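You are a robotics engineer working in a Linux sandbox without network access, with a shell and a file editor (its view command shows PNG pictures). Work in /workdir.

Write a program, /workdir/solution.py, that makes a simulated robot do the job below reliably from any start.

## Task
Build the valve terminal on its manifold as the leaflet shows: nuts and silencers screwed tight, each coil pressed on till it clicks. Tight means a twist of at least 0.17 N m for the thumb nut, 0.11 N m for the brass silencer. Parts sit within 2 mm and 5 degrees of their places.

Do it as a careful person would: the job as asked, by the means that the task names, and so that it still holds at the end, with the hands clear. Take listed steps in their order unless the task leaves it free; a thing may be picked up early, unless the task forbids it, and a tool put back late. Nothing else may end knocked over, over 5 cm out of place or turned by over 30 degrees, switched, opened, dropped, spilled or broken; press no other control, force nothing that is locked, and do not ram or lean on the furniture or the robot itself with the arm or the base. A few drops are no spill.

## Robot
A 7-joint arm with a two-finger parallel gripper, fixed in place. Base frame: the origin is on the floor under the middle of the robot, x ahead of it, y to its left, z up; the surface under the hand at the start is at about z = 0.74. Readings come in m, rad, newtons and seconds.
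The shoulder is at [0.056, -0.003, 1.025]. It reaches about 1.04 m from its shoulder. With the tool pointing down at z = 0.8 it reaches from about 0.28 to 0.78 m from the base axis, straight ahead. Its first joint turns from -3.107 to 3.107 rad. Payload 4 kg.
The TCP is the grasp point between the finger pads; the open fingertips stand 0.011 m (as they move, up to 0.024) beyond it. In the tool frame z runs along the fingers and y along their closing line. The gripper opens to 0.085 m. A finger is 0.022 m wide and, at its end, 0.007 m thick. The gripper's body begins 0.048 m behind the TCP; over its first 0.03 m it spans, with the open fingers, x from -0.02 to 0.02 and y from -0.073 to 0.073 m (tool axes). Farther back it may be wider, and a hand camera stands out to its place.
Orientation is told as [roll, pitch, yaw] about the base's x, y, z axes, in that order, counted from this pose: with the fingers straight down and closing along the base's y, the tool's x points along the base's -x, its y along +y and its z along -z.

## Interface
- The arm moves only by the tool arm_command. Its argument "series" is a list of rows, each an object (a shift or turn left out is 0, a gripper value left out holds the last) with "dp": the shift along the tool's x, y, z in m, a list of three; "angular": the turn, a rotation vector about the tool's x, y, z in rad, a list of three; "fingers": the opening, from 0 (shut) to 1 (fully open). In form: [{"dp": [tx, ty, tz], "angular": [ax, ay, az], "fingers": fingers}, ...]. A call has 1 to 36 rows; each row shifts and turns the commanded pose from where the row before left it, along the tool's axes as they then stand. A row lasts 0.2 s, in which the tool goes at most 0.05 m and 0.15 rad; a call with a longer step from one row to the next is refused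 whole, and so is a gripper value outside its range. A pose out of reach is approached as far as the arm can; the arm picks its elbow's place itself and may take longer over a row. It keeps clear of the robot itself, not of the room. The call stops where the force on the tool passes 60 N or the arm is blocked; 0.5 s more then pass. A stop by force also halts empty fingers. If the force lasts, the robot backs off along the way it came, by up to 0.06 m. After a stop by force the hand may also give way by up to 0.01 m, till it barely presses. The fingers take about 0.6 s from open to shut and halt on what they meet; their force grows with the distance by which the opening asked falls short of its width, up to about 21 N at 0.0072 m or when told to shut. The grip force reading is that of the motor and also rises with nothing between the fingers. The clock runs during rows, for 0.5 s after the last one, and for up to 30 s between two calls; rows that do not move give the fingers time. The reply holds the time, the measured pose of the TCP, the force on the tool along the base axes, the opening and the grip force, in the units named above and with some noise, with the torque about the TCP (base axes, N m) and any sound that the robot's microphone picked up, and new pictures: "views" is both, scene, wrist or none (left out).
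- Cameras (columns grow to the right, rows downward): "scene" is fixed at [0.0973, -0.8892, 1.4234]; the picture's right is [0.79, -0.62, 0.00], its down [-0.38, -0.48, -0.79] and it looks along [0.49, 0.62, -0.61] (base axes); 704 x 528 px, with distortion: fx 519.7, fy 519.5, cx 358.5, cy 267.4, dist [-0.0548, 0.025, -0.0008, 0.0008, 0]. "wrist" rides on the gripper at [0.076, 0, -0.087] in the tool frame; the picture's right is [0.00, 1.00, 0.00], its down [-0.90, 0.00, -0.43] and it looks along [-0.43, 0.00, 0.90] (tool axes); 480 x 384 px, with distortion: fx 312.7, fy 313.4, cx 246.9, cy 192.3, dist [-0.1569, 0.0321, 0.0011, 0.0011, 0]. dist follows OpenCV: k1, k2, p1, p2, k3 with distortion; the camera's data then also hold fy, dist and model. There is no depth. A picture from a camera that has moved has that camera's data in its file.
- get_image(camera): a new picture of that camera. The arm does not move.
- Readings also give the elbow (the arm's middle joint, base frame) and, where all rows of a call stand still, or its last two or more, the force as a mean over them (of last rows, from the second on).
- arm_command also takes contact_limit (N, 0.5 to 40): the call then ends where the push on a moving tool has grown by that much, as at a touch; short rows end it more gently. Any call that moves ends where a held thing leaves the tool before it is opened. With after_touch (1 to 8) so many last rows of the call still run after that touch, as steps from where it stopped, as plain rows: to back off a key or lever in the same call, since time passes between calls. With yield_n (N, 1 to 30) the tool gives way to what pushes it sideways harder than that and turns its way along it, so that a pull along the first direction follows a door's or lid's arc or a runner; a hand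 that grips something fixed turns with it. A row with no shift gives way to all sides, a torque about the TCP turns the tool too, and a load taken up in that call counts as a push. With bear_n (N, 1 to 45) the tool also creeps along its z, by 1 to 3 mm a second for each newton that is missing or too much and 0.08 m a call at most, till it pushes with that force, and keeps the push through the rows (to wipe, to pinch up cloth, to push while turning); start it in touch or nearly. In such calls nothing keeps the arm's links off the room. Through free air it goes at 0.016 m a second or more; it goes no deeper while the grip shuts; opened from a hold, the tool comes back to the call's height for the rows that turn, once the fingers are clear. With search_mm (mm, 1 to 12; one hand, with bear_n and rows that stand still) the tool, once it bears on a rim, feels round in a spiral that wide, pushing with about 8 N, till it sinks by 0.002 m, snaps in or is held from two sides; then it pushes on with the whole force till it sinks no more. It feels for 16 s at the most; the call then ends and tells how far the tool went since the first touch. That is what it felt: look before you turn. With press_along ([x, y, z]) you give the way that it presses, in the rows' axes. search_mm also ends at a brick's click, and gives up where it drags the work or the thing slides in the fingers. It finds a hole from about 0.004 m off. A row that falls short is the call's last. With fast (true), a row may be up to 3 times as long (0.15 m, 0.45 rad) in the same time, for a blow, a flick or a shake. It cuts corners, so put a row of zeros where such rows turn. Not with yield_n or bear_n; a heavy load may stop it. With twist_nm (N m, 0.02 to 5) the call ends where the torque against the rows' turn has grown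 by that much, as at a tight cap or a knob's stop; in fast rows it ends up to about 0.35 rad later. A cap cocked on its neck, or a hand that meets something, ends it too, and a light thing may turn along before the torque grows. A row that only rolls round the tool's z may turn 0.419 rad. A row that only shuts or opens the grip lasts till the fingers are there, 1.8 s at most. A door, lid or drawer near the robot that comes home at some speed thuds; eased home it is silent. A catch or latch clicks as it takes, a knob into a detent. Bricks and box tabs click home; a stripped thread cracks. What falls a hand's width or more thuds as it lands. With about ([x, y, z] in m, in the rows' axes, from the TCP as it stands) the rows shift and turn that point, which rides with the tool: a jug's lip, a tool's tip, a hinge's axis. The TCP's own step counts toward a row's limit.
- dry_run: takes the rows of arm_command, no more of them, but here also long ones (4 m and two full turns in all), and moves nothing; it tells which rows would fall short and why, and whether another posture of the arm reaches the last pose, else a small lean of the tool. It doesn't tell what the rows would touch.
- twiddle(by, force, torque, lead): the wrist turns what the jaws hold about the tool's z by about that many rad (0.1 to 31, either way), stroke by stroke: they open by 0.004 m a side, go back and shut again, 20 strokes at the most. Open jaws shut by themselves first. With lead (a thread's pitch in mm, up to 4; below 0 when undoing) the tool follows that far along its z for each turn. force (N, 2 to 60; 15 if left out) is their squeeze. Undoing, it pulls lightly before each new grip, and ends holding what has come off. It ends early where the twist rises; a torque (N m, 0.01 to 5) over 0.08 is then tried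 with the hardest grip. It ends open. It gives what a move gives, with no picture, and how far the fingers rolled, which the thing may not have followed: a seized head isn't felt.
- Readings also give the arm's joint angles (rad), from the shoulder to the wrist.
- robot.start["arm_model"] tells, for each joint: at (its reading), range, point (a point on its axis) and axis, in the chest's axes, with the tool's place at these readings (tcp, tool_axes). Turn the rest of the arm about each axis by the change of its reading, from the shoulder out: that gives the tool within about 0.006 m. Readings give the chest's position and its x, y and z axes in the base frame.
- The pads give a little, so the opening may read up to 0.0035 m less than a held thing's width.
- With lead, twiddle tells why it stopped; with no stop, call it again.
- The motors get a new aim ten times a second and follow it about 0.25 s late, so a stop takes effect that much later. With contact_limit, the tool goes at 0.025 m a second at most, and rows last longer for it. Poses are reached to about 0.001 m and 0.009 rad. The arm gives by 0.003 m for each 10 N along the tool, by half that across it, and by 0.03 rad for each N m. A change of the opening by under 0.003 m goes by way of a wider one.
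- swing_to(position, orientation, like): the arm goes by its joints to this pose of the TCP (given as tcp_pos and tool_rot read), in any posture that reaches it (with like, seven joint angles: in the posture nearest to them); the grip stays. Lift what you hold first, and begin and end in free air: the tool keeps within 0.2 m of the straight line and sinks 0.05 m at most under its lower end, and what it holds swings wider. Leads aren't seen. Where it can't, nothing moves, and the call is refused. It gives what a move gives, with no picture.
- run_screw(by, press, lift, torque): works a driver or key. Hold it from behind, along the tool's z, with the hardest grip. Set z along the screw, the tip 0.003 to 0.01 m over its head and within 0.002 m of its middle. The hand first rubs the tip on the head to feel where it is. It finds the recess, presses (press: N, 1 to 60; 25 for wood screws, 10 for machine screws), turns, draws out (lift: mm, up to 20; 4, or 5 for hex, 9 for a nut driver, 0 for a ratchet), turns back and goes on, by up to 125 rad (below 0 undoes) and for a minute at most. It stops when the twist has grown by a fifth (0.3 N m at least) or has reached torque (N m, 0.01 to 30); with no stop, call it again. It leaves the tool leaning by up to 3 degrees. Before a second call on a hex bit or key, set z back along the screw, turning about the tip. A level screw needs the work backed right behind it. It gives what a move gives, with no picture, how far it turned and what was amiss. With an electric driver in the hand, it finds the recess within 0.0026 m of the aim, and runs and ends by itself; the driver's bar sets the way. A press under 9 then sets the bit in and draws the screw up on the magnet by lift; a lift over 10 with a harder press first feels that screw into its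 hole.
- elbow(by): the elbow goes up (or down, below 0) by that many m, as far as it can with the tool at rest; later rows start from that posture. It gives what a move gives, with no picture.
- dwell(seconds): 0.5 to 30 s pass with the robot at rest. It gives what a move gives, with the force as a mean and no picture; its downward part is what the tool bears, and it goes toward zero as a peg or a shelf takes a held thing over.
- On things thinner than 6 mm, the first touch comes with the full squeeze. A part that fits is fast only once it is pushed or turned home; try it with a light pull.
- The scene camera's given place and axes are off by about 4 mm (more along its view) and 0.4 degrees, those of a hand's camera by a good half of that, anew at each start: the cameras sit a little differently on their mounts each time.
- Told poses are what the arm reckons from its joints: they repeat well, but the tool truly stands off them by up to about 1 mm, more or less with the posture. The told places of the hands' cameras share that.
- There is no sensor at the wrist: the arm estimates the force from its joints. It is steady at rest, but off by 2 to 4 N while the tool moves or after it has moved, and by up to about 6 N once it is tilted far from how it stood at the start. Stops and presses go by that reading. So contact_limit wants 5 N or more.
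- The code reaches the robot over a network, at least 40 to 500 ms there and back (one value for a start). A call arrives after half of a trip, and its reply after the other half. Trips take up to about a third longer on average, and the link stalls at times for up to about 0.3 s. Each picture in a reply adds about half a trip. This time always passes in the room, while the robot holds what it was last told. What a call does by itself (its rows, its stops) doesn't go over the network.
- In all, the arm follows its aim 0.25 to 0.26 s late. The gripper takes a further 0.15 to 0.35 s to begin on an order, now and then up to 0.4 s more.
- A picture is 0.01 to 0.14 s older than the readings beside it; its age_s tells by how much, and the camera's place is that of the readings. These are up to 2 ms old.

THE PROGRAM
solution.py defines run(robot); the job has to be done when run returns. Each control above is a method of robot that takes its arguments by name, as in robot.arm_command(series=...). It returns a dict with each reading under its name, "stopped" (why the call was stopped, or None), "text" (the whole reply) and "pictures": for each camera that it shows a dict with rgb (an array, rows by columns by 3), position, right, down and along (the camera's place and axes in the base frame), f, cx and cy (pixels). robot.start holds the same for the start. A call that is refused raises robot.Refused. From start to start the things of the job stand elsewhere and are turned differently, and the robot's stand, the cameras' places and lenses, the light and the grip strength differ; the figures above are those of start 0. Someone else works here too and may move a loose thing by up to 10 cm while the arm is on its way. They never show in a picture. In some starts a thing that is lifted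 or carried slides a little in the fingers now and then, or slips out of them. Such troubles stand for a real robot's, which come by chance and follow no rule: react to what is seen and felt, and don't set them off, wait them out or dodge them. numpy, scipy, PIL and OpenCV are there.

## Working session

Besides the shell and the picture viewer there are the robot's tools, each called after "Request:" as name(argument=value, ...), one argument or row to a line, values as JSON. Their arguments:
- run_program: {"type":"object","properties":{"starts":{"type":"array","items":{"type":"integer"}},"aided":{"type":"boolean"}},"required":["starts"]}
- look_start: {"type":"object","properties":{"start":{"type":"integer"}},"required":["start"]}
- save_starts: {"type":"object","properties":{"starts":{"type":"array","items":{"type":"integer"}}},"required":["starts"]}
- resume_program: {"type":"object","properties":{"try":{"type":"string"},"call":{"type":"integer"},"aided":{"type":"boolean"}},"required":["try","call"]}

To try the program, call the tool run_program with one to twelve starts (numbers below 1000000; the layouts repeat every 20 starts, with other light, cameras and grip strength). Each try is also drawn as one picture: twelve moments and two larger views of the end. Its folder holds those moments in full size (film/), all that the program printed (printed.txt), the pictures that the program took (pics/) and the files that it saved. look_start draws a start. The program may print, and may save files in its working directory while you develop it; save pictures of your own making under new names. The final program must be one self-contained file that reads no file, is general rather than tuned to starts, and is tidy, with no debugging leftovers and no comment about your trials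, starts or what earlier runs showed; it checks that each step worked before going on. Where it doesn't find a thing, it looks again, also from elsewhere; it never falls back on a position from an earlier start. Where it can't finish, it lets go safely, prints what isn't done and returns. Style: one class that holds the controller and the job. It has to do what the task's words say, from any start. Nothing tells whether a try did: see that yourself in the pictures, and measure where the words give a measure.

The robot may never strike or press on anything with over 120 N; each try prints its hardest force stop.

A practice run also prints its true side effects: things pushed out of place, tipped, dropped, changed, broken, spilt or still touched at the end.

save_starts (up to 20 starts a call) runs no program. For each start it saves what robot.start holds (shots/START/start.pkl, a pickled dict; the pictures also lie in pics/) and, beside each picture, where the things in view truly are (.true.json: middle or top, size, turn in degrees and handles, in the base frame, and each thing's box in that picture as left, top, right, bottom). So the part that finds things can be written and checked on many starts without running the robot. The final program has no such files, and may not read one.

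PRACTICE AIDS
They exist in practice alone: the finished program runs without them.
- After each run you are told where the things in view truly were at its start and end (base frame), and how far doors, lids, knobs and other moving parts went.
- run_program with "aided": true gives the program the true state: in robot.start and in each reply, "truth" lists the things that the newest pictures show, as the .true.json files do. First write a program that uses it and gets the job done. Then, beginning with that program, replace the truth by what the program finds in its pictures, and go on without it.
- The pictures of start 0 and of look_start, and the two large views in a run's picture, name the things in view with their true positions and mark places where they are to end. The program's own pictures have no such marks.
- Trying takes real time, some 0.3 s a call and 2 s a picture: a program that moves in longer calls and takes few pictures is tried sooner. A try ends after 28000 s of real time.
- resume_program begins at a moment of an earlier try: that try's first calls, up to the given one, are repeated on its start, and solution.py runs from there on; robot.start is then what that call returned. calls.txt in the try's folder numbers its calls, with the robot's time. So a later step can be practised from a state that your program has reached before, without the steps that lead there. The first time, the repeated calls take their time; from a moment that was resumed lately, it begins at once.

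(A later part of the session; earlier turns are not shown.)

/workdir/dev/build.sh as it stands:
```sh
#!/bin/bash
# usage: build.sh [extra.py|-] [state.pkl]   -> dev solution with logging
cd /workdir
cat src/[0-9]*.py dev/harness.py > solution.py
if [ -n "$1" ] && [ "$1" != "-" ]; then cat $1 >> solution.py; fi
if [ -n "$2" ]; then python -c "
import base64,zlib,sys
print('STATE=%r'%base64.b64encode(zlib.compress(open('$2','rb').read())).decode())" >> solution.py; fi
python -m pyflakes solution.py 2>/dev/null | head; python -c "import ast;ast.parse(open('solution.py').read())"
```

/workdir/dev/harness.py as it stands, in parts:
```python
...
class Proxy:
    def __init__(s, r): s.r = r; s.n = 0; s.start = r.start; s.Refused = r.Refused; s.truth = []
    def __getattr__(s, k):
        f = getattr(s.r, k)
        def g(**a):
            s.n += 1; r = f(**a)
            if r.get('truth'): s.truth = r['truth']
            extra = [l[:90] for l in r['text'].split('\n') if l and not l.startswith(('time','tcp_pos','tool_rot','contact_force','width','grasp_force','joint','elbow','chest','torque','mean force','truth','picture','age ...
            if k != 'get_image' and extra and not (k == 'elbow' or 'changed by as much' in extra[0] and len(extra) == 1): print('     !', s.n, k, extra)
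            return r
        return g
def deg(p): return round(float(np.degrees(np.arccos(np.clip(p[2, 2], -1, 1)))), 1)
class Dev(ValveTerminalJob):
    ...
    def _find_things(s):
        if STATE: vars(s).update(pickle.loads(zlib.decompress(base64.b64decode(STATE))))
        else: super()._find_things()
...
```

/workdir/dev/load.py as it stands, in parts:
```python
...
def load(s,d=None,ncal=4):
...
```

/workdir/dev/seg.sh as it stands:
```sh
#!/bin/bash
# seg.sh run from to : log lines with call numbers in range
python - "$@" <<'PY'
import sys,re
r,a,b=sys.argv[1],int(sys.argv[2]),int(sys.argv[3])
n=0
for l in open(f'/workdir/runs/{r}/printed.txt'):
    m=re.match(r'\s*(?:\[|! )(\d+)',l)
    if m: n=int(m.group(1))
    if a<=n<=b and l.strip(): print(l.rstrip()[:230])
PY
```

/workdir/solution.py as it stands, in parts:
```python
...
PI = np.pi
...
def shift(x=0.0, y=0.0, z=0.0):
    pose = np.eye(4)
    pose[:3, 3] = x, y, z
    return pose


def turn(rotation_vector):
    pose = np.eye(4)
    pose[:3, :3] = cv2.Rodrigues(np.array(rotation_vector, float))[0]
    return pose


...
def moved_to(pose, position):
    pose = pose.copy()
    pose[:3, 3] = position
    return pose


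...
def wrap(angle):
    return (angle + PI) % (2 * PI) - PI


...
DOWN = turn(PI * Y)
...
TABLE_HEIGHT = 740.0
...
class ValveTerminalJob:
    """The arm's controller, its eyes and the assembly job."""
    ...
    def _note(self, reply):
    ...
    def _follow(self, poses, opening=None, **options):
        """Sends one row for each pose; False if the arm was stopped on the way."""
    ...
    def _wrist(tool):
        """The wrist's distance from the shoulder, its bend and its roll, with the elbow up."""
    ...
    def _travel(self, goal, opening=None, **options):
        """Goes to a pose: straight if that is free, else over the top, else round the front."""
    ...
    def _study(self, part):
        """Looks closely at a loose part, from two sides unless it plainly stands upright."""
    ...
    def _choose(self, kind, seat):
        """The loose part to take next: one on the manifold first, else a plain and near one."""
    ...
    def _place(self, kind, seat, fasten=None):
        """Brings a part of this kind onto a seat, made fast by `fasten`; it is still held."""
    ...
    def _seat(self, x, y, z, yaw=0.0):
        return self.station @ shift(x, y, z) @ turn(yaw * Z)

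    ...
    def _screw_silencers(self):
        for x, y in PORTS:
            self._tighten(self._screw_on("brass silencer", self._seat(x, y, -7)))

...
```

```bash
cd /workdir; for x in "16 40 50" "16 245 262" "16 570 710" "3 590 660" "3 720 770" "9 530 560"; do set -- $x; echo "== $1"; dev/seg.sh 016_start$1 $2 $3; done
```

```text
== 16
[47 58] stock [('brass', 0.74, 90.0), ('thumb', 0.63, 48.2)] 20
[47 58] CHECK stock
[47 58] STOCK 20
[50 89] plan seal plate [678. 172. 758.] tilt 0.0 m0.71 final c3.8 w22/40 a[-14.   0.   3.] p0
== 16
[247 368] seated True 0.79 [-0.   0.1 -0.4] true[ 0.8 -0.8  0.2] t0
[247 368] CHECK red valve
[250 371] plan clamp bar [ 595. -111.  762.] tilt 0.0 m0.81 final c2.0 w18/36 a[-22.   0.   3.] p0
[253 376]   hover False true[ 0.5 -0.9  0.2] t0
[253 376] pick False w36.4 False
[253 376] NOPICK clamp bar
[256 379] plan clamp bar [ 595. -111.  762.] tilt 0.0 m0.89 final c3.7 w18/36 a[-22.   0.   7.] p15
[259 383]   hover True true[ 0.2 -1.   0.2] t0
[262 388]   shut w18.0 g27.8 tip760.5 (-0.6, False) [-0.7, -1.4, -0.8]
== 16
[572 1012]   hover True
[575 1018]   shut w20.0 g28.0 tip764.8 (0.7, False) [-0.7, 0.1, 3.3]
[576 1019] pick True w20.0 [-0.2  0.   0. ]
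[580 1025]   hand 0.67 [-0.8 -0.1  0.3]
[583 1029]   lower -0.2 xy [-0.6 -0.4] [-2.4, -0.6, 6.7] False
     ! 584 arm_command ['out of reach, approached as far as the arm can: row 2 (row 2: joint 7 at its end (1 is at ']
[586 1036] NOTFAST brass silencer
[590 1050] NOTFAST brass silencer
[591 1057]   thread False False
[596 1070]   hand 0.62 [-0.1 -0.   0.3]
[600 1075]   lower -0.4 xy [-0.7 -0.2] [-0.8, 0.4, 3.1] True
     ! 602 arm_command ['out of reach, approached as far as the arm can: row 2 (row 2: joint 7 at its end (1 is at ']
[604 1082]   thread True 3.1
     ! 614 arm_command ['out of reach, approached as far as the arm can: row 9 (row 9: joint 7 at its end (1 is at ']
     ! 619 arm_command ['out of reach, approached as far as the arm can: row 9 (row 9: joint 7 at its end (1 is at ']
[621 1126] CHECK brass silencer
     ! 632 arm_command ['out of reach, approached as far as the arm can: row 18 (row 18: joint 7 at its end (1 is a']
     ! 642 twiddle ['fingers rolled: 0.017', 'strokes: 2', 'stopped: the twist at the wrist rose to the torque asked for']
[646 1188] seated True 0.85 [-0.4  0.5  0.2]
[646 1188] CHECK tight
     ! 647 arm_command ['out of reach, approached as far as the arm can: row 20 (row 20: joint 6, 7 at its end (1 i']
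     ! 651 arm_command ['out of reach, approached as far as the arm can: row 1 (row 1: joint 6, 7 at its end (1 is ']
[654 1199] plan brass silencer [ 437. -157.  750.] tilt 90.0 m0.80 final None
[654 1199] plan brass silencer [ 437. -157.  750.] tilt 90.0 m0.80 stage c5.7 w20/38 a[ 3.  0. 29.] p60
     ! 655 arm_command ['out of reach, approached as far as the arm can: row 1 (row 1: joint 6, 7 at its end (1 is ']
[658 1206]   hover True
     ! 659 arm_command ['out of reach, approached as far as the arm can: row 1 (row 1: joint 6, 7 at its end (1 is ']
     ! 660 arm_command ['out of reach, approached as far as the arm can: row 19 (row 19: joint 6, 7 at its end (1 i']
[663 1214] pick False w38.0 False
[663 1214] NOPICK brass silencer
     ! 664 arm_command ['out of reach, approached as far as the arm can: row 1 (row 1: joint 6, 7 at its end (1 is ']
[667 1219] plan brass silencer [ 432. -159.  761.] tilt 0.0 m0.60 final c0.0 w20/38 a[-0.  0. 28.] p0
[671 1227]   hover False
[671 1227] pick False w38.3 False
[671 1227] NOPICK brass silencer
     ! 672 arm_command ['out of reach, approached as far as the arm can: row 9 (row 9: joint 6, 7 at its end (1 is ']
     ! 676 arm_command ['out of reach, approached as far as the arm can: row 1 (row 1: joint 6, 7 at its end (1 is ']
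[679 1237] plan brass silencer [ 438. -157.  750.] tilt 90.0 m0.73 final None
[679 1237] plan brass silencer [ 438. -157.  750.] tilt 90.0 m0.73 stage c5.4 w20/38 a[ 4.  0. 22.] p60
     ! 680 arm_command ['out of reach, approached as far as the arm can: row 1 (row 1: joint 6, 7 at its end (1 is ']
[683 1243]   hover True
     ! 684 arm_command ['out of reach, approached as far as the arm can: row 1 (row 1: joint 6, 7 at its end (1 is ']
     ! 685 arm_command ['out of reach, approached as far as the arm can: row 1 (row 1: joint 6, 7 at its end (1 is ']
[688 1248] pick False w38.3 False
[688 1248] NOPICK brass silencer
     ! 689 arm_command ['out of reach, approached as far as the arm can: row 1 (row 1: joint 6, 7 at its end (1 is ']
     ! 693 arm_command ['out of reach, approached as far as the arm can: row 1 (row 1: joint 6, 7 at its end (1 is ']
[696 1255] plan brass silencer [ 438. -157.  750.] tilt 90.0 m0.68 final None
[696 1255] plan brass silencer [ 438. -157.  750.] tilt 90.0 m0.68 stage c7.4 w20/38 a[ 4.  0. 22.] p60
     ! 697 arm_command ['out of reach, approached as far as the arm can: row 1 (row 1: joint 6, 7 at its end (1 is ']
[700 1262]   hover True
     ! 701 arm_command ['out of reach, approached as far as the arm can: row 1 (row 1: joint 6, 7 at its end (1 is ']
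     ! 702 arm_command ['out of reach, approached as far as the arm can: row 1 (row 1: joint 6, 7 at its end (1 is ']
[705 1267] pick False w38.3 False
[705 1267] NOPICK brass silencer
     ! 706 arm_command ['out of reach, approached as far as the arm can: row 1 (row 1: joint 6, 7 at its end (1 is ']
     ! 710 arm_command ['out of reach, approached as far as the arm can: row 1 (row 1: joint 6, 7 at its end (1 is ']
== 3
[592 1033]   hand 0.61 [-0.1  0.1 -0. ] true[ 0.2 -0.7 -1.8] t0
     ! 594 arm_command ['heard: snap']
[594 1037]   lower -1.8 xy [-0.1  0.5] [-0.7, 1.1, 1.6] False
[598 1040] seated True 0.71 [0.1 0.4 0. ] true[-0.1 -0.  -2.5] t0
[598 1040] CHECK coil
[601 1044] plan solenoid coil [351. 331. 755.] tilt 0.0 m0.81 final c0.1 w22/40 a[-0.  0. 16.] p0
[604 1047]   hover True true[-0.3  0.1 -2.5] t0
[607 1051]   shut w21.6 g34.7 tip752.4 (-1.3, False) [0.3, 1.0, -0.4]
[608 1053] pick True w21.6 [-0.2  0.  -0.5]
[611 1057]   hand 0.70 [-0.1  0.2  0.1] true[-0.5 -0.3 -1.6] t0
     ! 615 arm_command ['heard: snap']
[616 1063]   lower -1.8 xy [0.5 0.6] [-1.8, -0.6, 9.2] False
[620 1067] seated True 0.81 [ 0.5  0.4 -0. ] true[ 0.  -0.  -1.5] t0
[620 1067] CHECK coil
[626 1076] plan solenoid coil [567.  18. 756.] tilt 66.4 m0.69 final None
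[626 1076] plan solenoid coil [567.  18. 756.] tilt 66.4 m0.69 stage c2.2 w22/40 a[ 1.  0. 16.] p30
[629 1084]   hover False true[1.3 1.2 0. ] t66
[629 1084] pick False w39.6 False
[629 1084] NOPICK solenoid coil
[635 1093] plan solenoid coil [567.  18. 756.] tilt 67.3 m0.66 final None
[635 1093] plan solenoid coil [567.  18. 756.] tilt 67.3 m0.66 stage c2.2 w22/40 a[-6.  0. 14.] p15
[638 1106]   hover True true[1.1 1.  0. ] t66
[641 1112]   shut w22.0 g34.1 tip749.9 (0.3, False) [0.4, 0.4, -0.9]
[642 1113] pick True w22.0 [-0.1  0.  -1. ]
[646 1120]   hand 0.77 [-0.5  0.5 -0.6] true[ 0.6  0.9 -1.6] t1
[648 1123]   lower -0.9 xy [0.1 0.2] [-1.9, -0.3, 2.8] False
[653 1129] plan solenoid coil [351. 331. 755.] tilt 0.0 m0.81 final c0.2 w22/40 a[-0.  0. 16.] p0
[656 1132]   hover True true[ 0.2  0.3 -2.5] t0
[659 1137]   shut w21.6 g35.0 tip752.8 (1.6, False) [-1.0, 1.6, 0.5]
[660 1138] pick True w21.6 [-0.5  0.  -0.1]
== 3
     ! 725 twiddle ['fingers rolled: 0.017', 'strokes: 2', 'stopped: the twist at the wrist rose to the torque asked for']
[729 1279] seated True 0.86 [-0.3  0.6  0.2]
[729 1279] CHECK tight
[733 1285] plan brass silencer [328.  -5. 761.] tilt 0.0 m0.88 final c0.0 w20/38 a[-0.  0. 28.] p0
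[736 1288]   hover True
[739 1293]   shut w19.6 g35.0 tip764.9 (0.2, False) [-1.7, 0.7, 0.3]
[740 1294] pick True w19.6 [-0.2  0.  -0. ]
[743 1298]   hand 0.71 [ 0.1 -0.1  0.5]
[747 1302]   lower -0.1 xy [0.  0.2] [-0.6, -0.2, 3.9] False
[750 1307] NOTFAST brass silencer
[754 1320] NOTFAST brass silencer
[755 1324]   thread False False
[759 1333]   hand 0.73 [-0.2 -0.2  0.5]
[763 1337]   lower -0.1 xy [-0.2  0.4] [-0.9, 0.7, 5.7] False
[766 1342]   thread True 2.5
== 9
[530 1063]   hand 0.62 [0.  0.1 0.1]
     ! 534 arm_command ['heard: snap']
[534 1070]   lower -1.3 xy [-0.4 -0.1] [0.2, -0.1, 1.9] False
[538 1075] seated True 0.73 [-0.1 -0.2  0. ]
[538 1075] CHECK coil
[541 1079] plan solenoid coil [ 233. -798.  764.] tilt 0.0 m0.78 final None
[541 1079] plan solenoid coil [ 233. -798.  764.] tilt 0.0 m0.78 stage c1.2 w22/40 a[-1.  0. 16.] p30
[544 1086]   hover False
[544 1086] pick False w40.4 False
[544 1086] NOPICK solenoid coil
[547 1091] plan solenoid coil [ 258. -712.  764.] tilt 0.0 m0.86 final None
[547 1091] plan solenoid coil [ 258. -712.  764.] tilt 0.0 m0.86 stage c0.6 w22/40 a[ 1.  0. 16.] p15
[550 1098]   hover True true[-0.6 -0.8 -2.7] t0
[553 1104]   shut w22.0 g22.7 tip760.2 (1.3, False) [0.2, -0.1, 1.5]
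[554 1105] pick True w22.0 [ 0.4  0.  -0.1]
[557 1112]   hand 0.66 [ 0.3  0.1 -0.2] true[-0.6 -0.5 -2.2] t0
```

```bash
cd /workdir; ls runs/016_start16 | head -20; sed -n 576,590p runs/016_start16/calls.txt | cut -c1-400
```

```text
calls.txt
film
film.png
pics
printed.txt
snaps.pkl
solution.py
state106.pkl
state125.pkl
state144.pkl
state165.pkl
state186.pkl
state205.pkl
state226.pkl
state247.pkl
state273.pkl
state339.pkl
state387.pkl
state410.pkl
state433.pkl
576 1019.1 s arm_command
577 1021.9 s arm_command
578 1023.6 s elbow
579 1024.8 s dwell
580 1025.0 s get_image
581 1026.5 s arm_command
582 1027.5 s arm_command
583 1029.0 s arm_command
584 1032.4 s arm_command
585 1034.3 s arm_command
586 1035.7 s arm_command
587 1041.8 s arm_command
588 1047.9 s arm_command
589 1049.2 s arm_command
590 1050.5 s arm_command
```

```bash
cd /workdir; python - <<'EOF'
import re
s=open('dev/harness.py').read()
s=s.replace("s.truth = []\n    def __getattr__","s.truth = []; s.trace = open('trace.txt', 'w')\n    def __getattr__")
s=s.replace("            if r.get('truth'): s.truth = r['truth']\n","""            if r.get('truth'): s.truth = r['truth']
            if k != 'get_image':
                opts = {q: v for q, v in a.items() if q != 'series'}
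                print(s.n, k, len(a.get('series', [])), opts or '', f"t{r['time']:.1f}", (np.array(r['tcp_pos']) * 1000).round(1), 'r', np.round(r['tool_rot'], 2), 'F', r['contact_force'], f"w{r['width'] * 1000:.1f}", 'j', np.round(r['joint angles'], 2), 'STOP' if r['stopped'] else '', file=s.trace, flush=True)
""")
open('dev/harness.py','w').write(s)
EOF
cat > dev/x5.py <<'EOF'
def main(j):
    j._find_things()
    r=j.robot
    print(r.start['joint angles'], r.start['elbow'], j._wrist(j.tool))
    print(r.start['arm_model'])
    j._screw_silencers()
EOF
ls runs/016_start16/*.pkl | tr '\n' ' '; dev/build.sh dev/x5.py runs/016_start16/state646.pkl; python - <<'EOF'
s=open('/workdir/solution.py').read()
s=s.replace("    j._screw_silencers()\n","""    part=j._choose('brass silencer', j._seat(0,0,0)); print(j.reply['joint angles'])
    j._study(part); print(j.reply['joint angles'], j.reply['elbow'], j._wrist(j.tool))
    for k in range(2):
        j._note(r.elbow(by=0.3)); print(j.reply['text'])
""")
open('/workdir/solution.py','w').write(s)
EOF
```

```text
runs/016_start16/snaps.pkl runs/016_start16/state106.pkl runs/016_start16/state125.pkl runs/016_start16/state144.pkl runs/016_start16/state165.pkl runs/016_start16/state186.pkl runs/016_start16/state205.pkl runs/016_start16/state226.pkl runs/016_start16/state247.pkl runs/016_start16/state273.pkl runs/016_start16/state339.pkl runs/016_start16/state387.pkl runs/016_start16/state410.pkl runs/016_start16/state433.pkl runs/016_start16/state453.pkl runs/016_start16/state47.pkl runs/016_start16/state474.pkl runs/016_start16/state496.pkl runs/016_start16/state518.pkl runs/016_start16/state564.pkl runs/016_start16/state621.pkl runs/016_start16/state646.pkl runs/016_start16/state68.pkl runs/016_start16/state87.pkl 
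```

Request:
resume_program(
  try="runs/016_start16",
  call=646,
  aided=true,
)

```text
start 16: the program ran to its end; ended at 1202 s after 10 calls; force stops 0; side effects: none; picture: runs/017_start16/film.png
truly, at the start (base frame, m): seal plate middle [0.679, 0.171, 0.758], turned -90.0 degrees; seal plate middle [0.679, 0.128, 0.758], turned -90.0 degrees; seal plate middle [0.679, 0.085, 0.758], turned -90.0 degrees; seal plate middle [0.679, 0.042, 0.758], turned -90.0 degrees; seal plate middle [0.679, -0.001, 0.758], turned -90.0 degrees; blue valve middle [0.526, 0.479, 0.771], turned -93.0 degrees; red valve middle [0.375, 0.088, 0.763], turned 16.0 degrees; blanking block middle [0.524, 0.419, 0.761], turned 168.0 degrees; blue valve middle [0.696, 0.288, 0.763], turned 115.0 degrees; red valve middle [0.46, 0.378, 0.771], turned -172.0 degrees; clamp bar middle [0.595, -0.112, 0.762], turned 0.0 degrees; thumb nut middle [0.764, -0.191, 0.749], turned -17.0 degrees; thumb nut middle [0.387, -0.258, 0.749], turned -46.0 degrees; solenoid coil middle [0.849, -0.16, 0.753], turned 40.0 degrees; solenoid coil middle [0.41, -0.187, 0.753], turned -41.0 degrees; solenoid coil middle [0.69, -0.064, 0.753], turned -173.0 degrees
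truly, at the end (base frame, m): seal plate middle [0.56, 0.072, 0.776], turned -90.0 degrees; seal plate middle [0.56, 0.034, 0.776], turned -90.0 degrees; blue valve middle [0.56, 0.072, 0.801], turned -90.0 degrees; red valve middle [0.56, 0.148, 0.801], turned -90.0 degrees; blanking block middle [0.56, 0.111, 0.791], turned -90.0 degrees; blue valve middle [0.56, 0.186, 0.801], turned -90.0 degrees; red valve middle [0.56, 0.034, 0.801], turned -90.0 degrees; clamp bar middle [0.549, 0.111, 0.808], turned 90.0 degrees; thumb nut middle [0.55, 0.22, 0.82], turned 88.0 degrees; thumb nut middle [0.55, 0.0, 0.821], turned -136.0 degrees; solenoid coil middle [0.579, 0.034, 0.818], turned 61.0 degrees; solenoid coil middle [0.579, 0.072, 0.818], turned -79.0 degrees; solenoid coil middle [0.579, 0.186, 0.817], turned -165.0 degrees; solenoid coil middle [0.579, 0.148, 0.817], turned -51.0 degrees; brass silencer middle [0.578, 0.258, 0.788], turned 47.0 degrees; brass silencer middle [0.438, -0.158, 0.751], turned -90.0 degrees
.1642748459302268))
time: 1200.9
tcp_pos: [0.4719, -0.057, 0.8604]
tool_rot: [-0.005, -0.002, 1.833]
contact_force: [-1.3, 0.8, 1.8]
torque: [-0.22, -0.17, 0.02]
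width: 0.0851
grasp_force: 0.1
joint angles: [0.585, 1.541, 2.091, 1.915, 1.785, -2.049, -3.061]
elbow: [0.4189, 0.22, 1.0309]
out of reach, approached as far as the arm can: row 1
chest position: [-0.0001, 0.0, 1.0248]
chest axes: [[1.0, 0.0, 0.0], [0.0, 1.0, 0.0], [0.0, 0.0, 1.0]]
time: 1201.9
tcp_pos: [0.4719, -0.057, 0.8604]
tool_rot: [-0.005, -0.002, 1.833]
contact_force: [-1.1, 1.0, 1.8]
torque: [-0.2, -0.13, -0.02]
width: 0.0851
grasp_force: 0.1
joint angles: [0.585, 1.541, 2.091, 1.915, 1.785, -2.049, -3.061]
elbow: [0.4189, 0.22, 1.0309]
out of reach, approached as far as the arm can: row 1
chest position: [-0.0001, 0.0, 1.0248]
chest axes: [[1.0, 0.0, 0.0], [0.0, 1.0, 0.0], [0.0, 0.0, 1.0]]
[10 1202] END cpu 3
                                                                                                                                                                                                                                                                                                                                                                                                                                                                                                                                                                                                                                                                                                                                                                                                                                                                                                                                                                                                                                                                                                                                                                                                                                                                                                                                                                                                                                                                                                                                                                                                                                                                
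 [] 18
```

```bash
cd /workdir; cut -c1-1500 runs/017_start16/printed.txt | head -8; cat runs/017_start16/trace.txt
```

```text
[0.859, 0.897, 0.819, 1.281, 2.489, -1.229, -1.74] [0.2822, 0.246, 1.2839] (np.float64(596.7457656055776), np.float64(1.0839770885136455), np.float64(0.9635219556433315))
{'at': [-0.466, 0.46077, 0.34313, 1.28962, -0.15237, 1.41599, -2.34118], 'range': [[-3.05433, 3.05433], [-2.19911, 2.19911], [-3.05433, 3.05433], [0.03491, 2.53073], [-3.05433, 3.05433], [-2.04204, 2.04204], [-3.05433, 3.05433]], 'point': [[0.06, 0.0, -0.1284], [0.0576, -0.0048, 0.0], [0.1383, -0.0525, 0.1884], [0.2263, -0.09, 0.3759], [0.3743, -0.2332, 0.343], [0.4474, -0.3081, 0.3267], [0.4476, -0.308, 0.1592]], 'axis': [[0.0, 0.0, 1.0], [0.4492, 0.8934, 0.0], [-0.3972, 0.1997, -0.8957], [0.6923, 0.7059, -0.1496], [-0.689, 0.7083, 0.1536], [0.7169, 0.6972, 0.0005], [-0.0007, 0.0001, 1.0]], 'slides': [False, False, False, False, False, False, False], 'tcp': [0.4477, -0.308, 0.0172], 'tool_axes': [[-1.0, -0.0012, -0.0007], [-0.0012, 1.0, -0.0001], [0.0007, -0.0001, -1.0]]}
[0.859, 0.897, 0.819, 1.281, 2.489, -1.229, -1.74]
     ! 1 arm_command ['out of reach, approached as far as the arm can: row 20 (row 20: joint 6, 7 at its end (1 i']
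     ! 5 arm_command ['out of reach, approached as far as the arm can: row 1 (row 1: joint 6, 7 at its end (1 is ']
[0.585, 1.541, 2.091, 1.915, 1.785, -2.049, -3.061] [0.4189, 0.22, 1.0309] (np.float64(439.2298980315652), np.float64(0.7605278110490066), np.float64(-1.1642748459302268))
time: 1200.9
tcp_pos: [0.4719, -0.057, 0.8604]
1 arm_command 25  t1193.3 [473.3 -56.2 860.1] r [-0.    0.    1.84] F [-1.1, 0.0, 0.3] w85.1 j [ 0.59  1.54  2.09  1.91  1.78 -2.05 -3.06] 
2 elbow 0 {'by': 0.3} t1194.3 [473.4 -55.9 860.4] r [-0.   -0.    1.84] F [-1.4, -0.3, 0.6] w85.1 j [ 0.59  1.54  2.09  1.91  1.78 -2.05 -3.06] 
3 dwell 0 {'seconds': 0.5} t1195.5 [473.4 -55.9 860.4] r [-0.   -0.    1.84] F [-1.9, -0.6, 0.7] w85.1 j [ 0.59  1.54  2.09  1.91  1.78 -2.05 -3.06] 
5 arm_command 11  t1196.8 [471.9 -57.1 860.4] r [-0.   -0.    1.83] F [0.5, 0.2, 1.2] w85.1 j [ 0.58  1.54  2.09  1.92  1.78 -2.05 -3.06] 
6 elbow 0 {'by': 0.3} t1197.8 [471.9 -57.  860.4] r [-0.   -0.    1.83] F [0.0, 0.6, 1.2] w85.1 j [ 0.58  1.54  2.09  1.92  1.78 -2.05 -3.06] 
7 dwell 0 {'seconds': 0.5} t1199.0 [471.9 -57.  860.4] r [-0.   -0.    1.83] F [-1.1, 0.1, 1.5] w85.1 j [ 0.58  1.54  2.09  1.92  1.78 -2.05 -3.06] 
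9 elbow 0 {'by': 0.3} t1200.9 [471.9 -57.  860.4] r [-0.   -0.    1.83] F [-1.3, 0.8, 1.8] w85.1 j [ 0.58  1.54  2.09  1.92  1.78 -2.05 -3.06] 
10 elbow 0 {'by': 0.3} t1201.9 [471.9 -57.  860.4] r [-0.   -0.    1.83] F [-1.1, 1.0, 1.8] w85.1 j [ 0.58  1.54  2.09  1.92  1.78 -2.05 -3.06] 
```

```bash
cd /workdir; cat > dev/x5.py <<'EOF'
def main(j):
    j._find_things()
    r=j.robot
    def show(t): print(t, j.reply['joint angles'], j.reply['tcp_pos'], j.reply['tool_rot'], j.reply['time'])
    part=j._choose('brass silencer', j._seat(0,0,0)); j._study(part); show('stuck')
    up=shift(z=TABLE_HEIGHT+310-j.tool[2,3])@j.tool
    n=int(norm(up[:3,3]-j.tool[:3,3])/40)+1
    j.aim=j.tool.copy()
    j._follow([moved_to(j.tool,j.tool[:3,3]+(up[:3,3]-j.tool[:3,3])*k/n) for k in range(1,n+1)]); show('up')
    bearing=np.arctan2(j.tool[1,3],j.tool[0,3]-60)
    for rad,z in ((400,1050),(450,1100),(350,1150)):
        pos=np.array([60+rad*np.cos(bearing),rad*np.sin(bearing),z])/1000
        try:
            j._note(r.swing_to(position=pos.tolist(),orientation=[0,0,float(wrap(bearing+PI))],like=[float(bearing),0.4,0,1.4,0,1.3,0])); print(j.reply['text'][-300:]); show('swung'); j.aim=j.tool.copy()
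            if j.reply['joint angles'][5]>0: break
        except r.Refused as e: print('refused',e)
    j._travel(j._seat(-150,0,150)@turn(PI*Z)@DOWN); show('after')
    j._place('brass silencer', j._seat(18,-148,-7), j._start_thread)
EOF
dev/build.sh dev/x5.py runs/016_start16/state646.pkl; python - <<'EOF'
import pickle,sys,numpy as np
sys.path.insert(0,'/workdir')
import solution as S
d=pickle.load(open('/workdir/runs/016_start16/snaps.pkl','rb'))
for s in d['snaps']:
    sp,b,r=S.ValveTerminalJob._wrist(s['tool'])
    if b<0.75 or 515<s['n']<565: print(s['n'],s['tool'][:3,3].round(),round(sp),round(b,2),round(r,2),np.degrees(np.arccos(-s['tool'][2,2])).round())
EOF
```

```text
29 [678. 416. 927.] 605 0.58 0.4 32.0
168 [370.  77. 870.] 355 0.66 0.93 0.0
171 [374.  89. 814.] 343 0.48 -0.0 0.0
259 [ 600. -110.  828.] 484 0.5 0.35 15.0
286 [345. 329. 796.] 378 0.32 -1.3 15.0
298 [ 387. -256.  817.] 428 0.64 0.1 0.0
346 [351. 332. 815.] 452 0.68 -0.02 0.0
499 [ 400. -185.  863.] 415 0.73 0.37 0.0
502 [ 410. -187.  822.] 413 0.63 1.13 0.0
518 [578.  72. 886.] 547 1.01 -0.14 1.0
521 [ 816. -142.  858.] 691 1.06 -1.39 17.0
524 [ 821. -180.  813.] 694 1.04 -1.88 30.0
533 [342. 325. 800.] 281 0.37 0.07 30.0
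544 [346. 320. 863.] 455 0.8 0.31 0.0
548 [349. 332. 822.] 454 0.7 -0.06 0.0
556 [578.  34. 875.] 542 0.98 0.99 0.0
564 [578.  34. 885.] 545 1.0 0.99 1.0
568 [432. 102. 860.] 323 0.25 -0.42 17.0
572 [475. 108. 835.] 447 0.72 0.05 0.0
658 [470. -59. 859.] 435 0.74 -1.16 1.0
663 [444. -90. 892.] 409 0.73 -1.1 8.0
667 [443. -91. 892.] 408 0.72 -1.11 8.0
671 [ 433. -159.  834.] 424 0.68 0.0 0.0
675 [ 439. -158.  845.] 430 0.71 -1.18 0.0
679 [ 438. -159.  844.] 430 0.71 -1.17 0.0
683 [ 437. -159.  844.] 427 0.7 -1.17 1.0
723 [ 349. -194.  885.] 345 0.75 -0.62 28.0
727 [ 350. -194.  884.] 345 0.74 -0.65 28.0
731 [ 350. -194.  884.] 345 0.74 -0.65 28.0
735 [ 349. -192.  882.] 340 0.73 -0.62 28.0
```

Request:
resume_program(
  try="runs/016_start16",
  call=646,
  aided=true,
)

```text
start 16: the program ran to its end; ended at 1459 s after 241 calls; force stops 0; side effects: none; picture: runs/018_start16/film.png
truly, at the start (base frame, m): seal plate middle [0.679, 0.171, 0.758], turned -90.0 degrees; seal plate middle [0.679, 0.128, 0.758], turned -90.0 degrees; seal plate middle [0.679, 0.085, 0.758], turned -90.0 degrees; seal plate middle [0.679, 0.042, 0.758], turned -90.0 degrees; seal plate middle [0.679, -0.001, 0.758], turned -90.0 degrees; blue valve middle [0.526, 0.479, 0.771], turned -93.0 degrees; red valve middle [0.375, 0.088, 0.763], turned 16.0 degrees; blanking block middle [0.524, 0.419, 0.761], turned 168.0 degrees; blue valve middle [0.696, 0.288, 0.763], turned 115.0 degrees; red valve middle [0.46, 0.378, 0.771], turned -172.0 degrees; clamp bar middle [0.595, -0.112, 0.762], turned 0.0 degrees; thumb nut middle [0.764, -0.191, 0.749], turned -17.0 degrees; thumb nut middle [0.387, -0.258, 0.749], turned -46.0 degrees; solenoid coil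 middle [0.849, -0.16, 0.753], turned 40.0 degrees; solenoid coil middle [0.41, -0.187, 0.753], turned -41.0 degrees; solenoid coil middle [0.69, -0.064, 0.753], turned -173.0 degrees
truly, at the end (base frame, m): seal plate middle [0.56, 0.072, 0.776], turned -90.0 degrees; seal plate middle [0.56, 0.11, 0.776], turned -90.0 degrees; seal plate middle [0.56, 0.034, 0.776], turned -90.0 degrees; blue valve middle [0.56, 0.072, 0.801], turned -90.0 degrees; red valve middle [0.56, 0.148, 0.801], turned -90.0 degrees; blanking block middle [0.56, 0.111, 0.791], turned -90.0 degrees; blue valve middle [0.56, 0.186, 0.801], turned -90.0 degrees; red valve middle [0.56, 0.034, 0.801], turned -90.0 degrees; clamp bar middle [0.549, 0.111, 0.808], turned 90.0 degrees; thumb nut middle [0.55, 0.22, 0.82], turned 88.0 degrees; thumb nut middle [0.55, 0.0, 0.821], turned -136.0 degrees; solenoid coil middle [0.579, 0.034, 0.818], turned 61.0 degrees; solenoid coil middle [0.579, 0.072, 0.818], turned -79.0 degrees; solenoid coil middle [0.579, 0.186, 0.817], turned -165.0 degrees; solenoid coil middle [0.579, 0.148, 0.817], turned -51.0 degrees; brass silencer middle [0.578, 0.258, 0.788], turned 47.0 degrees
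(j)
         ~~~~^^^
  File "solution.py", line 1811, in main
    j._place('brass silencer', j._seat(18,-148,-7), j._start_thread)
    ~~~~~~~~^^^^^^^^^^^^^^^^^^^^^^^^^^^^^^^^^^^^^^^^^^^^^^^^^^^^^^^^
  File "solution.py", line 1487, in _place
    goal = self._fetch(kind, seat)
  File "solution.py", line 1431, in _fetch
    part = self._choose(kind, seat)
  File "solution.py", line 1425, in _choose
    self._search_bench(kind)
    ~~~~~~~~~~~~~~~~~~^^^^^^
  File "solution.py", line 1744, in _search_bench
    s.event('SEARCH', kind); return super()._search_bench(kind)
                                    ~~~~~~~~~~~~~~~~~~~~~^^^^^^
  File "solution.py", line 1415, in _search_bench
    raise Unfinished(f"no {kind} was found")
<run_path>.Unfinished: no brass silencer was found
[241 1459] END cpu 12
                                                                                                                                                                                                                                                                                                                                                                                                                                                                                                                                                                                                                                                                                                                                                                                                                                                                                                                                                                                                                                                                                                                                                                                                                                                                                                                                                                                                                                                                                                                                                                                                                                                           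     
39 HIGH brass silencer 50.9; 65 NEAR brass silencer []; 65 SEARCH brass silencer; CRASH [] 18
```

```bash
cd /workdir; grep -v '^ *$' runs/018_start16/printed.txt | cut -c1-250 | head -60; head -52 runs/018_start16/trace.txt | cut -c1-200
```

```text
     ! 1 arm_command ['out of reach, approached as far as the arm can: row 20 (row 20: joint 6, 7 at its end (1 i']
     ! 5 arm_command ['out of reach, approached as far as the arm can: row 1 (row 1: joint 6, 7 at its end (1 is ']
stuck [0.581, 1.543, 2.087, 1.911, 1.784, -2.047, -3.063] [0.4727, -0.0578, 0.8598] [-0.004, -0.002, 1.833] 1199.0
     ! 9 arm_command ['out of reach, approached as far as the arm can: row 2 (row 2: joint 6, 7 at its end (1 is ']
up [0.586, 1.408, 2.128, 1.845, 1.901, -2.047, -3.061] [0.4706, -0.0589, 0.9167] [-0.01, 0.0, 1.838] 1200.8
 2.997]
contact_force: [-0.5, 0.5, 1.7]
torque: [-0.1, -0.06, -0.05]
width: 0.0851
grasp_force: 0.1
joint angles: [-0.211, 0.23, -0.082, 1.58, 0.017, 1.333, -0.017]
elbow: [0.1519, -0.0251, 1.4349]
chest position: [-0.0001, 0.0, 1.0248]
chest axes: [[1.0, 0.0, 0.0], [0.0, 1.0, 0.0], [0.0, 0.0, 1.0]]
swung [-0.211, 0.23, -0.082, 1.58, 0.017, 1.333, -0.017] [0.4557, -0.0566, 1.0508] [-0.002, -0.002, 2.997] 1215.8
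after [0.131, 0.302, -0.22, 1.948, 0.086, 0.901, -0.394] [0.409, 0.1112, 0.9226] [0.002, 0.0, 3.141] 1217.8
[17 1228] plan brass silencer [ 438. -157.  750.] tilt 90.0 m0.77 final None
[17 1228] plan brass silencer [ 438. -157.  750.] tilt 90.0 m0.77 stage c5.7 w20/38 a[ 3.  0. 29.] p60
[20 1240]   hover True 
[23 1245]   shut w19.6 g27.9 tip747.2 (0.2, False) [-0.6, -0.3, -1.2]
[24 1247] pick True w19.6 [0.1 0.  0.5]
     ! 25 arm_command ['out of reach, approached as far as the arm can: row 6 (row 6: joint 4, 5 at its end (1 is ']
[29 1256]   hand 0.72 [-0.6 -0.1 -0.8] true[ 0.5 -0.3  0. ] t74
     ! 30 arm_command ['out of reach, approached as far as the arm can: row 10 (row 10: joint 4, 5 at its end (1 i']
     ! 31 arm_command ['out of reach, approached as far as the arm can: row 1 (row 1: joint 4, 5 at its end (1 is ']
     ! 32 arm_command ['out of reach, approached as far as the arm can: row 2 (row 2: joint 4, 5 at its end (1 is ']
     ! 33 arm_command ['out of reach, approached as far as the arm can: row 1 (row 1: joint 4, 5 at its end (1 is ']
     ! 34 arm_command ['out of reach, approached as far as the arm can: row 1 (row 1: joint 4, 5 at its end (1 is ']
     ! 35 arm_command ['out of reach, approached as far as the arm can: row 3 (row 3: joint 4, 5 at its end (1 is ']
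     ! 36 arm_command ['out of reach, approached as far as the arm can: row 2 (row 2: joint 4, 5 at its end (1 is ']
     ! 37 arm_command ['out of reach, approached as far as the arm can: row 2 (row 2: joint 4, 5 at its end (1 is ']
     ! 38 arm_command ['out of reach, approached as far as the arm can: row 2 (row 2: joint 4, 5 at its end (1 is ']
     ! 39 arm_command ['out of reach, approached as far as the arm can: row 6 (row 6: joint 4, 5 at its end (1 is ']
[39 1270]   lower 50.9 xy [  57.4 -432.6] [-0.6, -0.8, -0.1] False
[39 1270] HIGH brass silencer 50.9
     ! 46 arm_command ['out of reach, approached as far as the arm can: row 19 (row 19: joint 6, 7 at its end (1 i']
     ! 50 arm_command ['out of reach, approached as far as the arm can: row 1 (row 1: joint 6, 7 at its end (1 is ']
     ! 54 arm_command ['out of reach, approached as far as the arm can: row 1 (row 1: joint 6, 7 at its end (1 is ']
     ! 58 arm_command ['out of reach, approached as far as the arm can: row 1 (row 1: joint 6, 7 at its end (1 is ']
     ! 62 arm_command ['out of reach, approached as far as the arm can: row 1 (row 1: joint 6, 7 at its end (1 is ']
[65 1305] NEAR brass silencer []
[65 1305] SEARCH brass silencer
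     ! 66 arm_command ['out of reach, approached as far as the arm can: row 1 (row 1: joint 6, 7 at its end (1 is ']
     ! 70 arm_command ['out of reach, approached as far as the arm can: row 1 (row 1: joint 6, 7 at its end (1 is ']
     ! 74 arm_command ['out of reach, approached as far as the arm can: row 1 (row 1: joint 6, 7 at its end (1 is ']
     ! 78 arm_command ['out of reach, approached as far as the arm can: row 1 (row 1: joint 6, 7 at its end (1 is ']
     ! 82 arm_command ['out of reach, approached as far as the arm can: row 1 (row 1: joint 6, 7 at its end (1 is ']
     ! 86 arm_command ['out of reach, approached as far as the arm can: row 1 (row 1: joint 6, 7 at its end (1 is ']
     ! 90 arm_command ['out of reach, approached as far as the arm can: row 1 (row 1: joint 6, 7 at its end (1 is ']
     ! 94 arm_command ['out of reach, approached as far as the arm can: row 1 (row 1: joint 6, 7 at its end (1 is ']
     ! 98 arm_command ['out of reach, approached as far as the arm can: row 1 (row 1: joint 6, 7 at its end (1 is ']
     ! 102 arm_command ['out of reach, approached as far as the arm can: row 1 (row 1: joint 6, 7 at its end (1 is ']
     ! 106 arm_command ['out of reach, approached as far as the arm can: row 1 (row 1: joint 6, 7 at its end (1 is ']
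     ! 110 arm_command ['out of reach, approached as far as the arm can: row 1 (row 1: joint 6, 7 at its end (1 is ']
     ! 114 arm_command ['out of reach, approached as far as the arm can: row 1 (row 1: joint 6, 7 at its end (1 is ']
     ! 118 arm_command ['out of reach, approached as far as the arm can: row 1 (row 1: joint 6, 7 at its end (1 is ']
     ! 122 arm_command ['out of reach, approached as far as the arm can: row 1 (row 1: joint 6, 7 at its end (1 is ']
     ! 126 arm_command ['out of reach, approached as far as the arm can: row 5 (row 5: joint 6, 7 at its end (1 is ']
     ! 130 arm_command ['out of reach, approached as far as the arm can: row 1 (row 1: joint 6, 7 at its end (1 is ']
     ! 134 arm_command ['out of reach, approached as far as the arm can: row 1 (row 1: joint 6, 7 at its end (1 is ']
1 arm_command 25  t1193.3 [473.2 -56.5 859.4] r [-0.    0.    1.84] F [-0.8, 0.0, 0.5] w85.1 j [ 0.58  1.54  2.09  1.91  1.78 -2.05 -3.06] 
2 elbow 0 {'by': 0.3} t1194.3 [473.4 -56.2 859.7] r [-0.   -0.    1.84] F [-1.7, -0.3, 0.6] w85.1 j [ 0.58  1.54  2.09  1.91  1.78 -2.05 -3.06] 
3 dwell 0 {'seconds': 0.5} t1195.5 [473.3 -56.2 859.7] r [-0.   -0.    1.84] F [-1.9, -0.5, 0.4] w85.1 j [ 0.58  1.54  2.09  1.91  1.78 -2.05 -3.06] 
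5 arm_command 11  t1196.8 [472.6 -57.9 859.7] r [-0.   -0.    1.83] F [0.4, 0.5, 1.1] w85.1 j [ 0.58  1.54  2.09  1.91  1.78 -2.05 -3.06] 
6 elbow 0 {'by': 0.3} t1197.8 [472.7 -57.8 859.8] r [-0.   -0.    1.83] F [-0.4, 1.7, 0.9] w85.1 j [ 0.58  1.54  2.09  1.91  1.78 -2.05 -3.06] 
7 dwell 0 {'seconds': 0.5} t1199.0 [472.7 -57.8 859.8] r [-0.   -0.    1.83] F [-1.5, 0.8, 1.3] w85.1 j [ 0.58  1.54  2.09  1.91  1.78 -2.05 -3.06] 
9 arm_command 5  t1200.8 [470.6 -58.9 916.7] r [-0.01  0.    1.84] F [-0.4, 0.8, 1.0] w85.1 j [ 0.59  1.41  2.13  1.84  1.9  -2.05 -3.06] 
10 swing_to 0 {'position': [0.45594694431025923, -0.05679803950285989, 1.05], 'orientation': [0, 0, 2.99911600749211], 'like': [-0.14247664609768332, 0.4, 0, 1.4, 0, 1.3, 0]} t1215.8 [ 455.7  -56.6 10
11 arm_command 6  t1217.8 [409.  111.2 922.6] r [0.   0.   3.14] F [0.3, 0.2, 1.5] w85.1 j [ 0.13  0.3  -0.22  1.95  0.09  0.9  -0.39] 
12 arm_command 7  t1220.7 [ 429.6 -148.7  858.5] r [0.   0.01 2.36] F [-1.2, 0.5, 1.1] w85.1 j [-0.35  0.46  0.04  1.95 -0.02  0.73 -0.38] 
13 dwell 0 {'seconds': 0.5} t1221.9 [ 429.7 -148.7  858.2] r [0.   0.   2.36] F [-1.2, 0.3, 2.5] w85.1 j [-0.35  0.46  0.04  1.95 -0.02  0.73 -0.38] 
15 arm_command 14  t1226.5 [ 433.9 -169.4  857.2] r [-0.   -0.   -1.96] F [-0.4, 0.3, 2.2] w85.1 j [-0.78  0.55 -0.51  1.89  0.36  0.8   1.26] 
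16 dwell 0 {'seconds': 0.5} t1227.7 [ 433.1 -169.5  857.9] r [-0.   -0.   -1.96] F [-0.6, 0.3, 2.2] w85.1 j [-0.78  0.55 -0.51  1.89  0.36  0.8   1.26] 
18 arm_command 35  t1238.3 [ 396.6 -171.7  808.5] r [ 0.3  -0.5  -0.17] F [-1.1, -1.5, -0.9] w38.0 j [-1.06  0.6  -0.18  2.34 -1.46  0.46 -0.9 ] 
19 dwell 0 {'seconds': 0.5} t1239.5 [ 396.8 -171.9  808.7] r [ 0.3  -0.5  -0.17] F [-0.4, -0.4, -0.5] w38.0 j [-1.06  0.6  -0.18  2.34 -1.46  0.46 -0.9 ] 
21 arm_command 1  t1240.9 [ 398.3 -170.8  805. ] r [ 0.3  -0.5  -0.18] F [-1.1, -1.1, -1.3] w38.0 j [-1.06  0.61 -0.18  2.34 -1.51  0.45 -0.86] 
22 arm_command 11 {'contact_limit': 8} t1243.8 [ 418.7 -163.1  771.6] r [ 0.3  -0.5  -0.18] F [-0.5, -1.0, 0.2] w38.0 j [-0.98  0.72 -0.17  2.33 -1.78  0.44 -0.62] 
23 arm_command 1  t1245.1 [ 418.6 -163.2  771.8] r [ 0.3  -0.5  -0.18] F [-0.6, -0.3, -1.2] w19.6 j [-0.98  0.72 -0.17  2.33 -1.79  0.44 -0.62] 
24 arm_command 4  t1246.6 [ 418.2 -163.4  799.9] r [ 0.3  -0.5  -0.18] F [-1.8, -1.0, -1.5] w19.6 j [-1.02  0.64 -0.23  2.32 -1.59  0.41 -0.84] 
25 arm_command 36  t1249.6 [409.7 -97.9 801.5] r [ 0.38 -0.35 -0.72] F [-0.7, -1.0, -1.7] w19.6 j [-0.9   0.6  -0.49  2.54 -3.04  0.35 -0.23] 
26 arm_command 3  t1250.9 [ 402.2 -120.8  832.7] r [ 0.49 -0.14 -0.99] F [0.7, 0.6, -0.3] w19.6 j [-1.3   0.59 -0.8   2.41 -2.89  0.   -0.55] 
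27 elbow 0 {'by': 0.3} t1255.1 [ 413.3 -135.1  833. ] r [ 0.49 -0.19 -1.01] F [-2.3, -0.1, -1.9] w19.6 j [-1.06  0.5  -0.47  2.42 -1.92  0.2  -1.52] 
28 dwell 0 {'seconds': 0.5} t1256.3 [ 402.2 -121.4  832.5] r [ 0.49 -0.14 -0.99] F [-0.8, -1.0, -0.5] w19.6 j [-0.97  0.47 -0.34  2.42 -1.58  0.27 -1.87] 
30 arm_command 36  t1259.8 [397.6 -77.5 829.3] r [ 0.45 -0.07 -1.3 ] F [-0.6, -0.5, -1.0] w19.6 j [-0.83  0.44 -0.5   2.53 -3.03  0.18 -0.98] 
31 arm_command 36  t1260.7 [397.8 -77.4 829.2] r [ 0.45 -0.07 -1.3 ] F [-1.5, -1.2, -1.6] w19.6 j [-0.82  0.44 -0.49  2.53 -3.04  0.19 -0.98] 
32 arm_command 24  t1261.8 [396.  -81.  831.4] r [ 0.45 -0.05 -1.33] F [0.0, -0.6, 0.0] w19.6 j [-0.88  0.44 -0.54  2.52 -3.02  0.16 -1.  ] 
33 arm_command 30  t1262.7 [396.6 -78.1 831.9] r [ 0.45 -0.04 -1.35] F [-2.4, -1.2, -1.2] w19.6 j [-0.85  0.43 -0.52  2.53 -3.05  0.16 -1.02] 
34 arm_command 30  t1263.7 [397.  -75.1 832.2] r [ 0.44 -0.03 -1.38] F [-0.1, -0.5, -2.8] w19.6 j [-0.83  0.43 -0.52  2.53 -3.08  0.16 -1.04] 
35 arm_command 36 {'contact_limit': 6} t1264.9 [397.5 -71.  831.6] r [ 0.44 -0.04 -1.41] F [-0.2, -1.3, -0.4] w19.6 j [-0.73  0.41 -0.44  2.53 -3.08  0.16 -1.11] 
36 arm_command 36 {'contact_limit': 6} t1266.0 [398.  -69.6 831.6] r [ 0.43 -0.03 -1.43] F [-0.1, -1.3, -0.4] w19.6 j [-0.71  0.4  -0.44  2.53 -3.08  0.16 -1.14] 
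37 arm_command 36 {'contact_limit': 6} t1267.1 [396.8 -69.6 833.2] r [ 0.43 -0.02 -1.44] F [0.1, -0.9, -1.0] w19.6 j [-0.72  0.4  -0.44  2.52 -3.08  0.14 -1.16] 
38 arm_command 36 {'contact_limit': 6} t1268.2 [396.7 -70.9 834.1] r [ 0.43 -0.01 -1.46] F [-0.4, -0.2, -1.0] w19.6 j [-0.75  0.4  -0.46  2.52 -3.07  0.14 -1.17] 
39 arm_command 30 {'contact_limit': 6} t1270.1 [389.2 -79.8 839.5] r [ 0.45  0.05 -1.52] F [-0.6, -0.8, -0.1] w19.6 j [-0.94  0.41 -0.6   2.53 -3.03  0.13 -1.22] 
40 arm_command 1  t1271.3 [389.3 -79.8 839.5] r [ 0.45  0.05 -1.52] F [0.0, -0.4, -0.6] w27.5 j [-0.94  0.41 -0.6   2.53 -3.03  0.13 -1.22] 
41 arm_command 4  t1272.8 [370.3 -82.5 880.2] r [ 0.45  0.05 -1.52] F [-1.2, -1.4, -0.1] w27.5 j [-1.37  0.3  -1.    2.51 -3.   -0.08 -1.25] 
42 arm_command 25  t1278.6 [401.4 -71.  920.6] r [ 0.   -0.    1.61] F [-1.7, 0.1, 0.0] w85.1 j [-1.11  0.92 -1.64  1.98 -2.21 -1.38  0.78] 
43 elbow 0 {'by': 0.3} t1282.2 [401.4 -71.1 920.8] r [ 0.   -0.    1.61] F [-0.5, -0.1, 0.6] w85.1 j [-0.4   0.27 -0.24  2.   -3.06 -0.88  1.73] 
44 dwell 0 {'seconds': 0.5} t1283.4 [401.4 -71.2 920.7] r [ 0.   -0.    1.61] F [-0.4, -0.5, 0.1] w85.1 j [-0.4   0.27 -0.24  2.   -3.06 -0.88  1.73] 
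46 arm_command 22  t1288.5 [402.4 -91.8 920.7] r [-0.   -0.   -2.06] F [-0.4, -1.1, 1.4] w85.1 j [-0.94  1.45 -2.16  1.97 -1.95 -2.05  3.06] 
47 elbow 0 {'by': 0.3} t1289.5 [402.3 -91.6 920.8] r [-0.   -0.   -2.06] F [-1.1, -0.3, 1.0] w85.1 j [-0.94  1.45 -2.15  1.97 -1.95 -2.05  3.06] 
48 dwell 0 {'seconds': 0.5} t1290.7 [402.3 -91.6 920.8] r [-0.   -0.   -2.06] F [-1.2, 0.4, 1.3] w85.1 j [-0.94  1.45 -2.15  1.97 -1.95 -2.05  3.06] 
50 arm_command 9  t1292.2 [401.6 -90.9 920.9] r [-0.   -0.   -2.06] F [-0.7, -0.5, 1.4] w85.1 j [-0.94  1.45 -2.15  1.97 -1.95 -2.05  3.06] 
51 elbow 0 {'by': 0.3} t1293.2 [401.6 -90.9 920.9] r [-0.   -0.   -2.06] F [-0.2, -0.3, 1.4] w85.1 j [-0.94  1.45 -2.15  1.97 -1.95 -2.05  3.06] 
52 dwell 0 {'seconds': 0.5} t1294.4 [401.6 -90.9 920.9] r [-0.   -0.   -2.06] F [0.1, -0.2, 1.2] w85.1 j [-0.94  1.45 -2.15  1.97 -1.95 -2.05  3.06] 
54 arm_command 11  t1295.8 [400.3 -89.2 922. ] r [ 0.01  0.   -2.05] F [-0.8, -1.8, 0.7] w85.1 j [-0.94  1.44 -2.16  1.99 -1.95 -2.04  3.06] 
55 elbow 0 {'by': 0.3} t1296.8 [400.3 -89.2 921.8] r [ 0.01  0.   -2.05] F [-1.2, -1.6, 0.2] w85.1 j [-0.94  1.44 -2.16  1.99 -1.95 -2.04  3.06] 
56 dwell 0 {'seconds': 0.5} t1297.9 [400.3 -89.2 921.9] r [ 0.01  0.   -2.05] F [-1.9, -1.5, 0.5] w85.1 j [-0.94  1.44 -2.16  1.99 -1.95 -2.04  3.06] 
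58 arm_command 11  t1299.4 [398.9 -87.5 922.9] r [ 0.01  0.   -2.04] F [-1.3, 0.5, 0.2] w85.1 j [-0.94  1.44 -2.16  1.99 -1.96 -2.04  3.06] 
59 elbow 0 {'by': 0.3} t1300.4 [398.9 -87.6 922.8] r [ 0.01  0.   -2.04] F [-1.2, 0.4, 0.4] w85.1 j [-0.94  1.44 -2.16  1.99 -1.96 -2.04  3.06] 
60 dwell 0 {'seconds': 0.5} t1301.7 [398.9 -87.6 922.9] r [ 0.01  0.   -2.04] F [-1.1, 0.5, 0.3] w85.1 j [-0.94  1.44 -2.16  1.99 -1.96 -2.04  3.06] 
62 arm_command 11  t1303.0 [397.8 -86.5 922.6] r [ 0.02 -0.   -2.03] F [-0.7, 0.2, 2.5] w85.1 j [-0.93  1.44 -2.16  2.   -1.96 -2.04  3.06] 
63 elbow 0 {'by': 0.3} t1304.0 [397.9 -86.5 922.7] r [ 0.02 -0.   -2.03] F [-1.1, -0.1, 2.0] w85.1 j [-0.93  1.44 -2.16  2.   -1.96 -2.04  3.06] 
```

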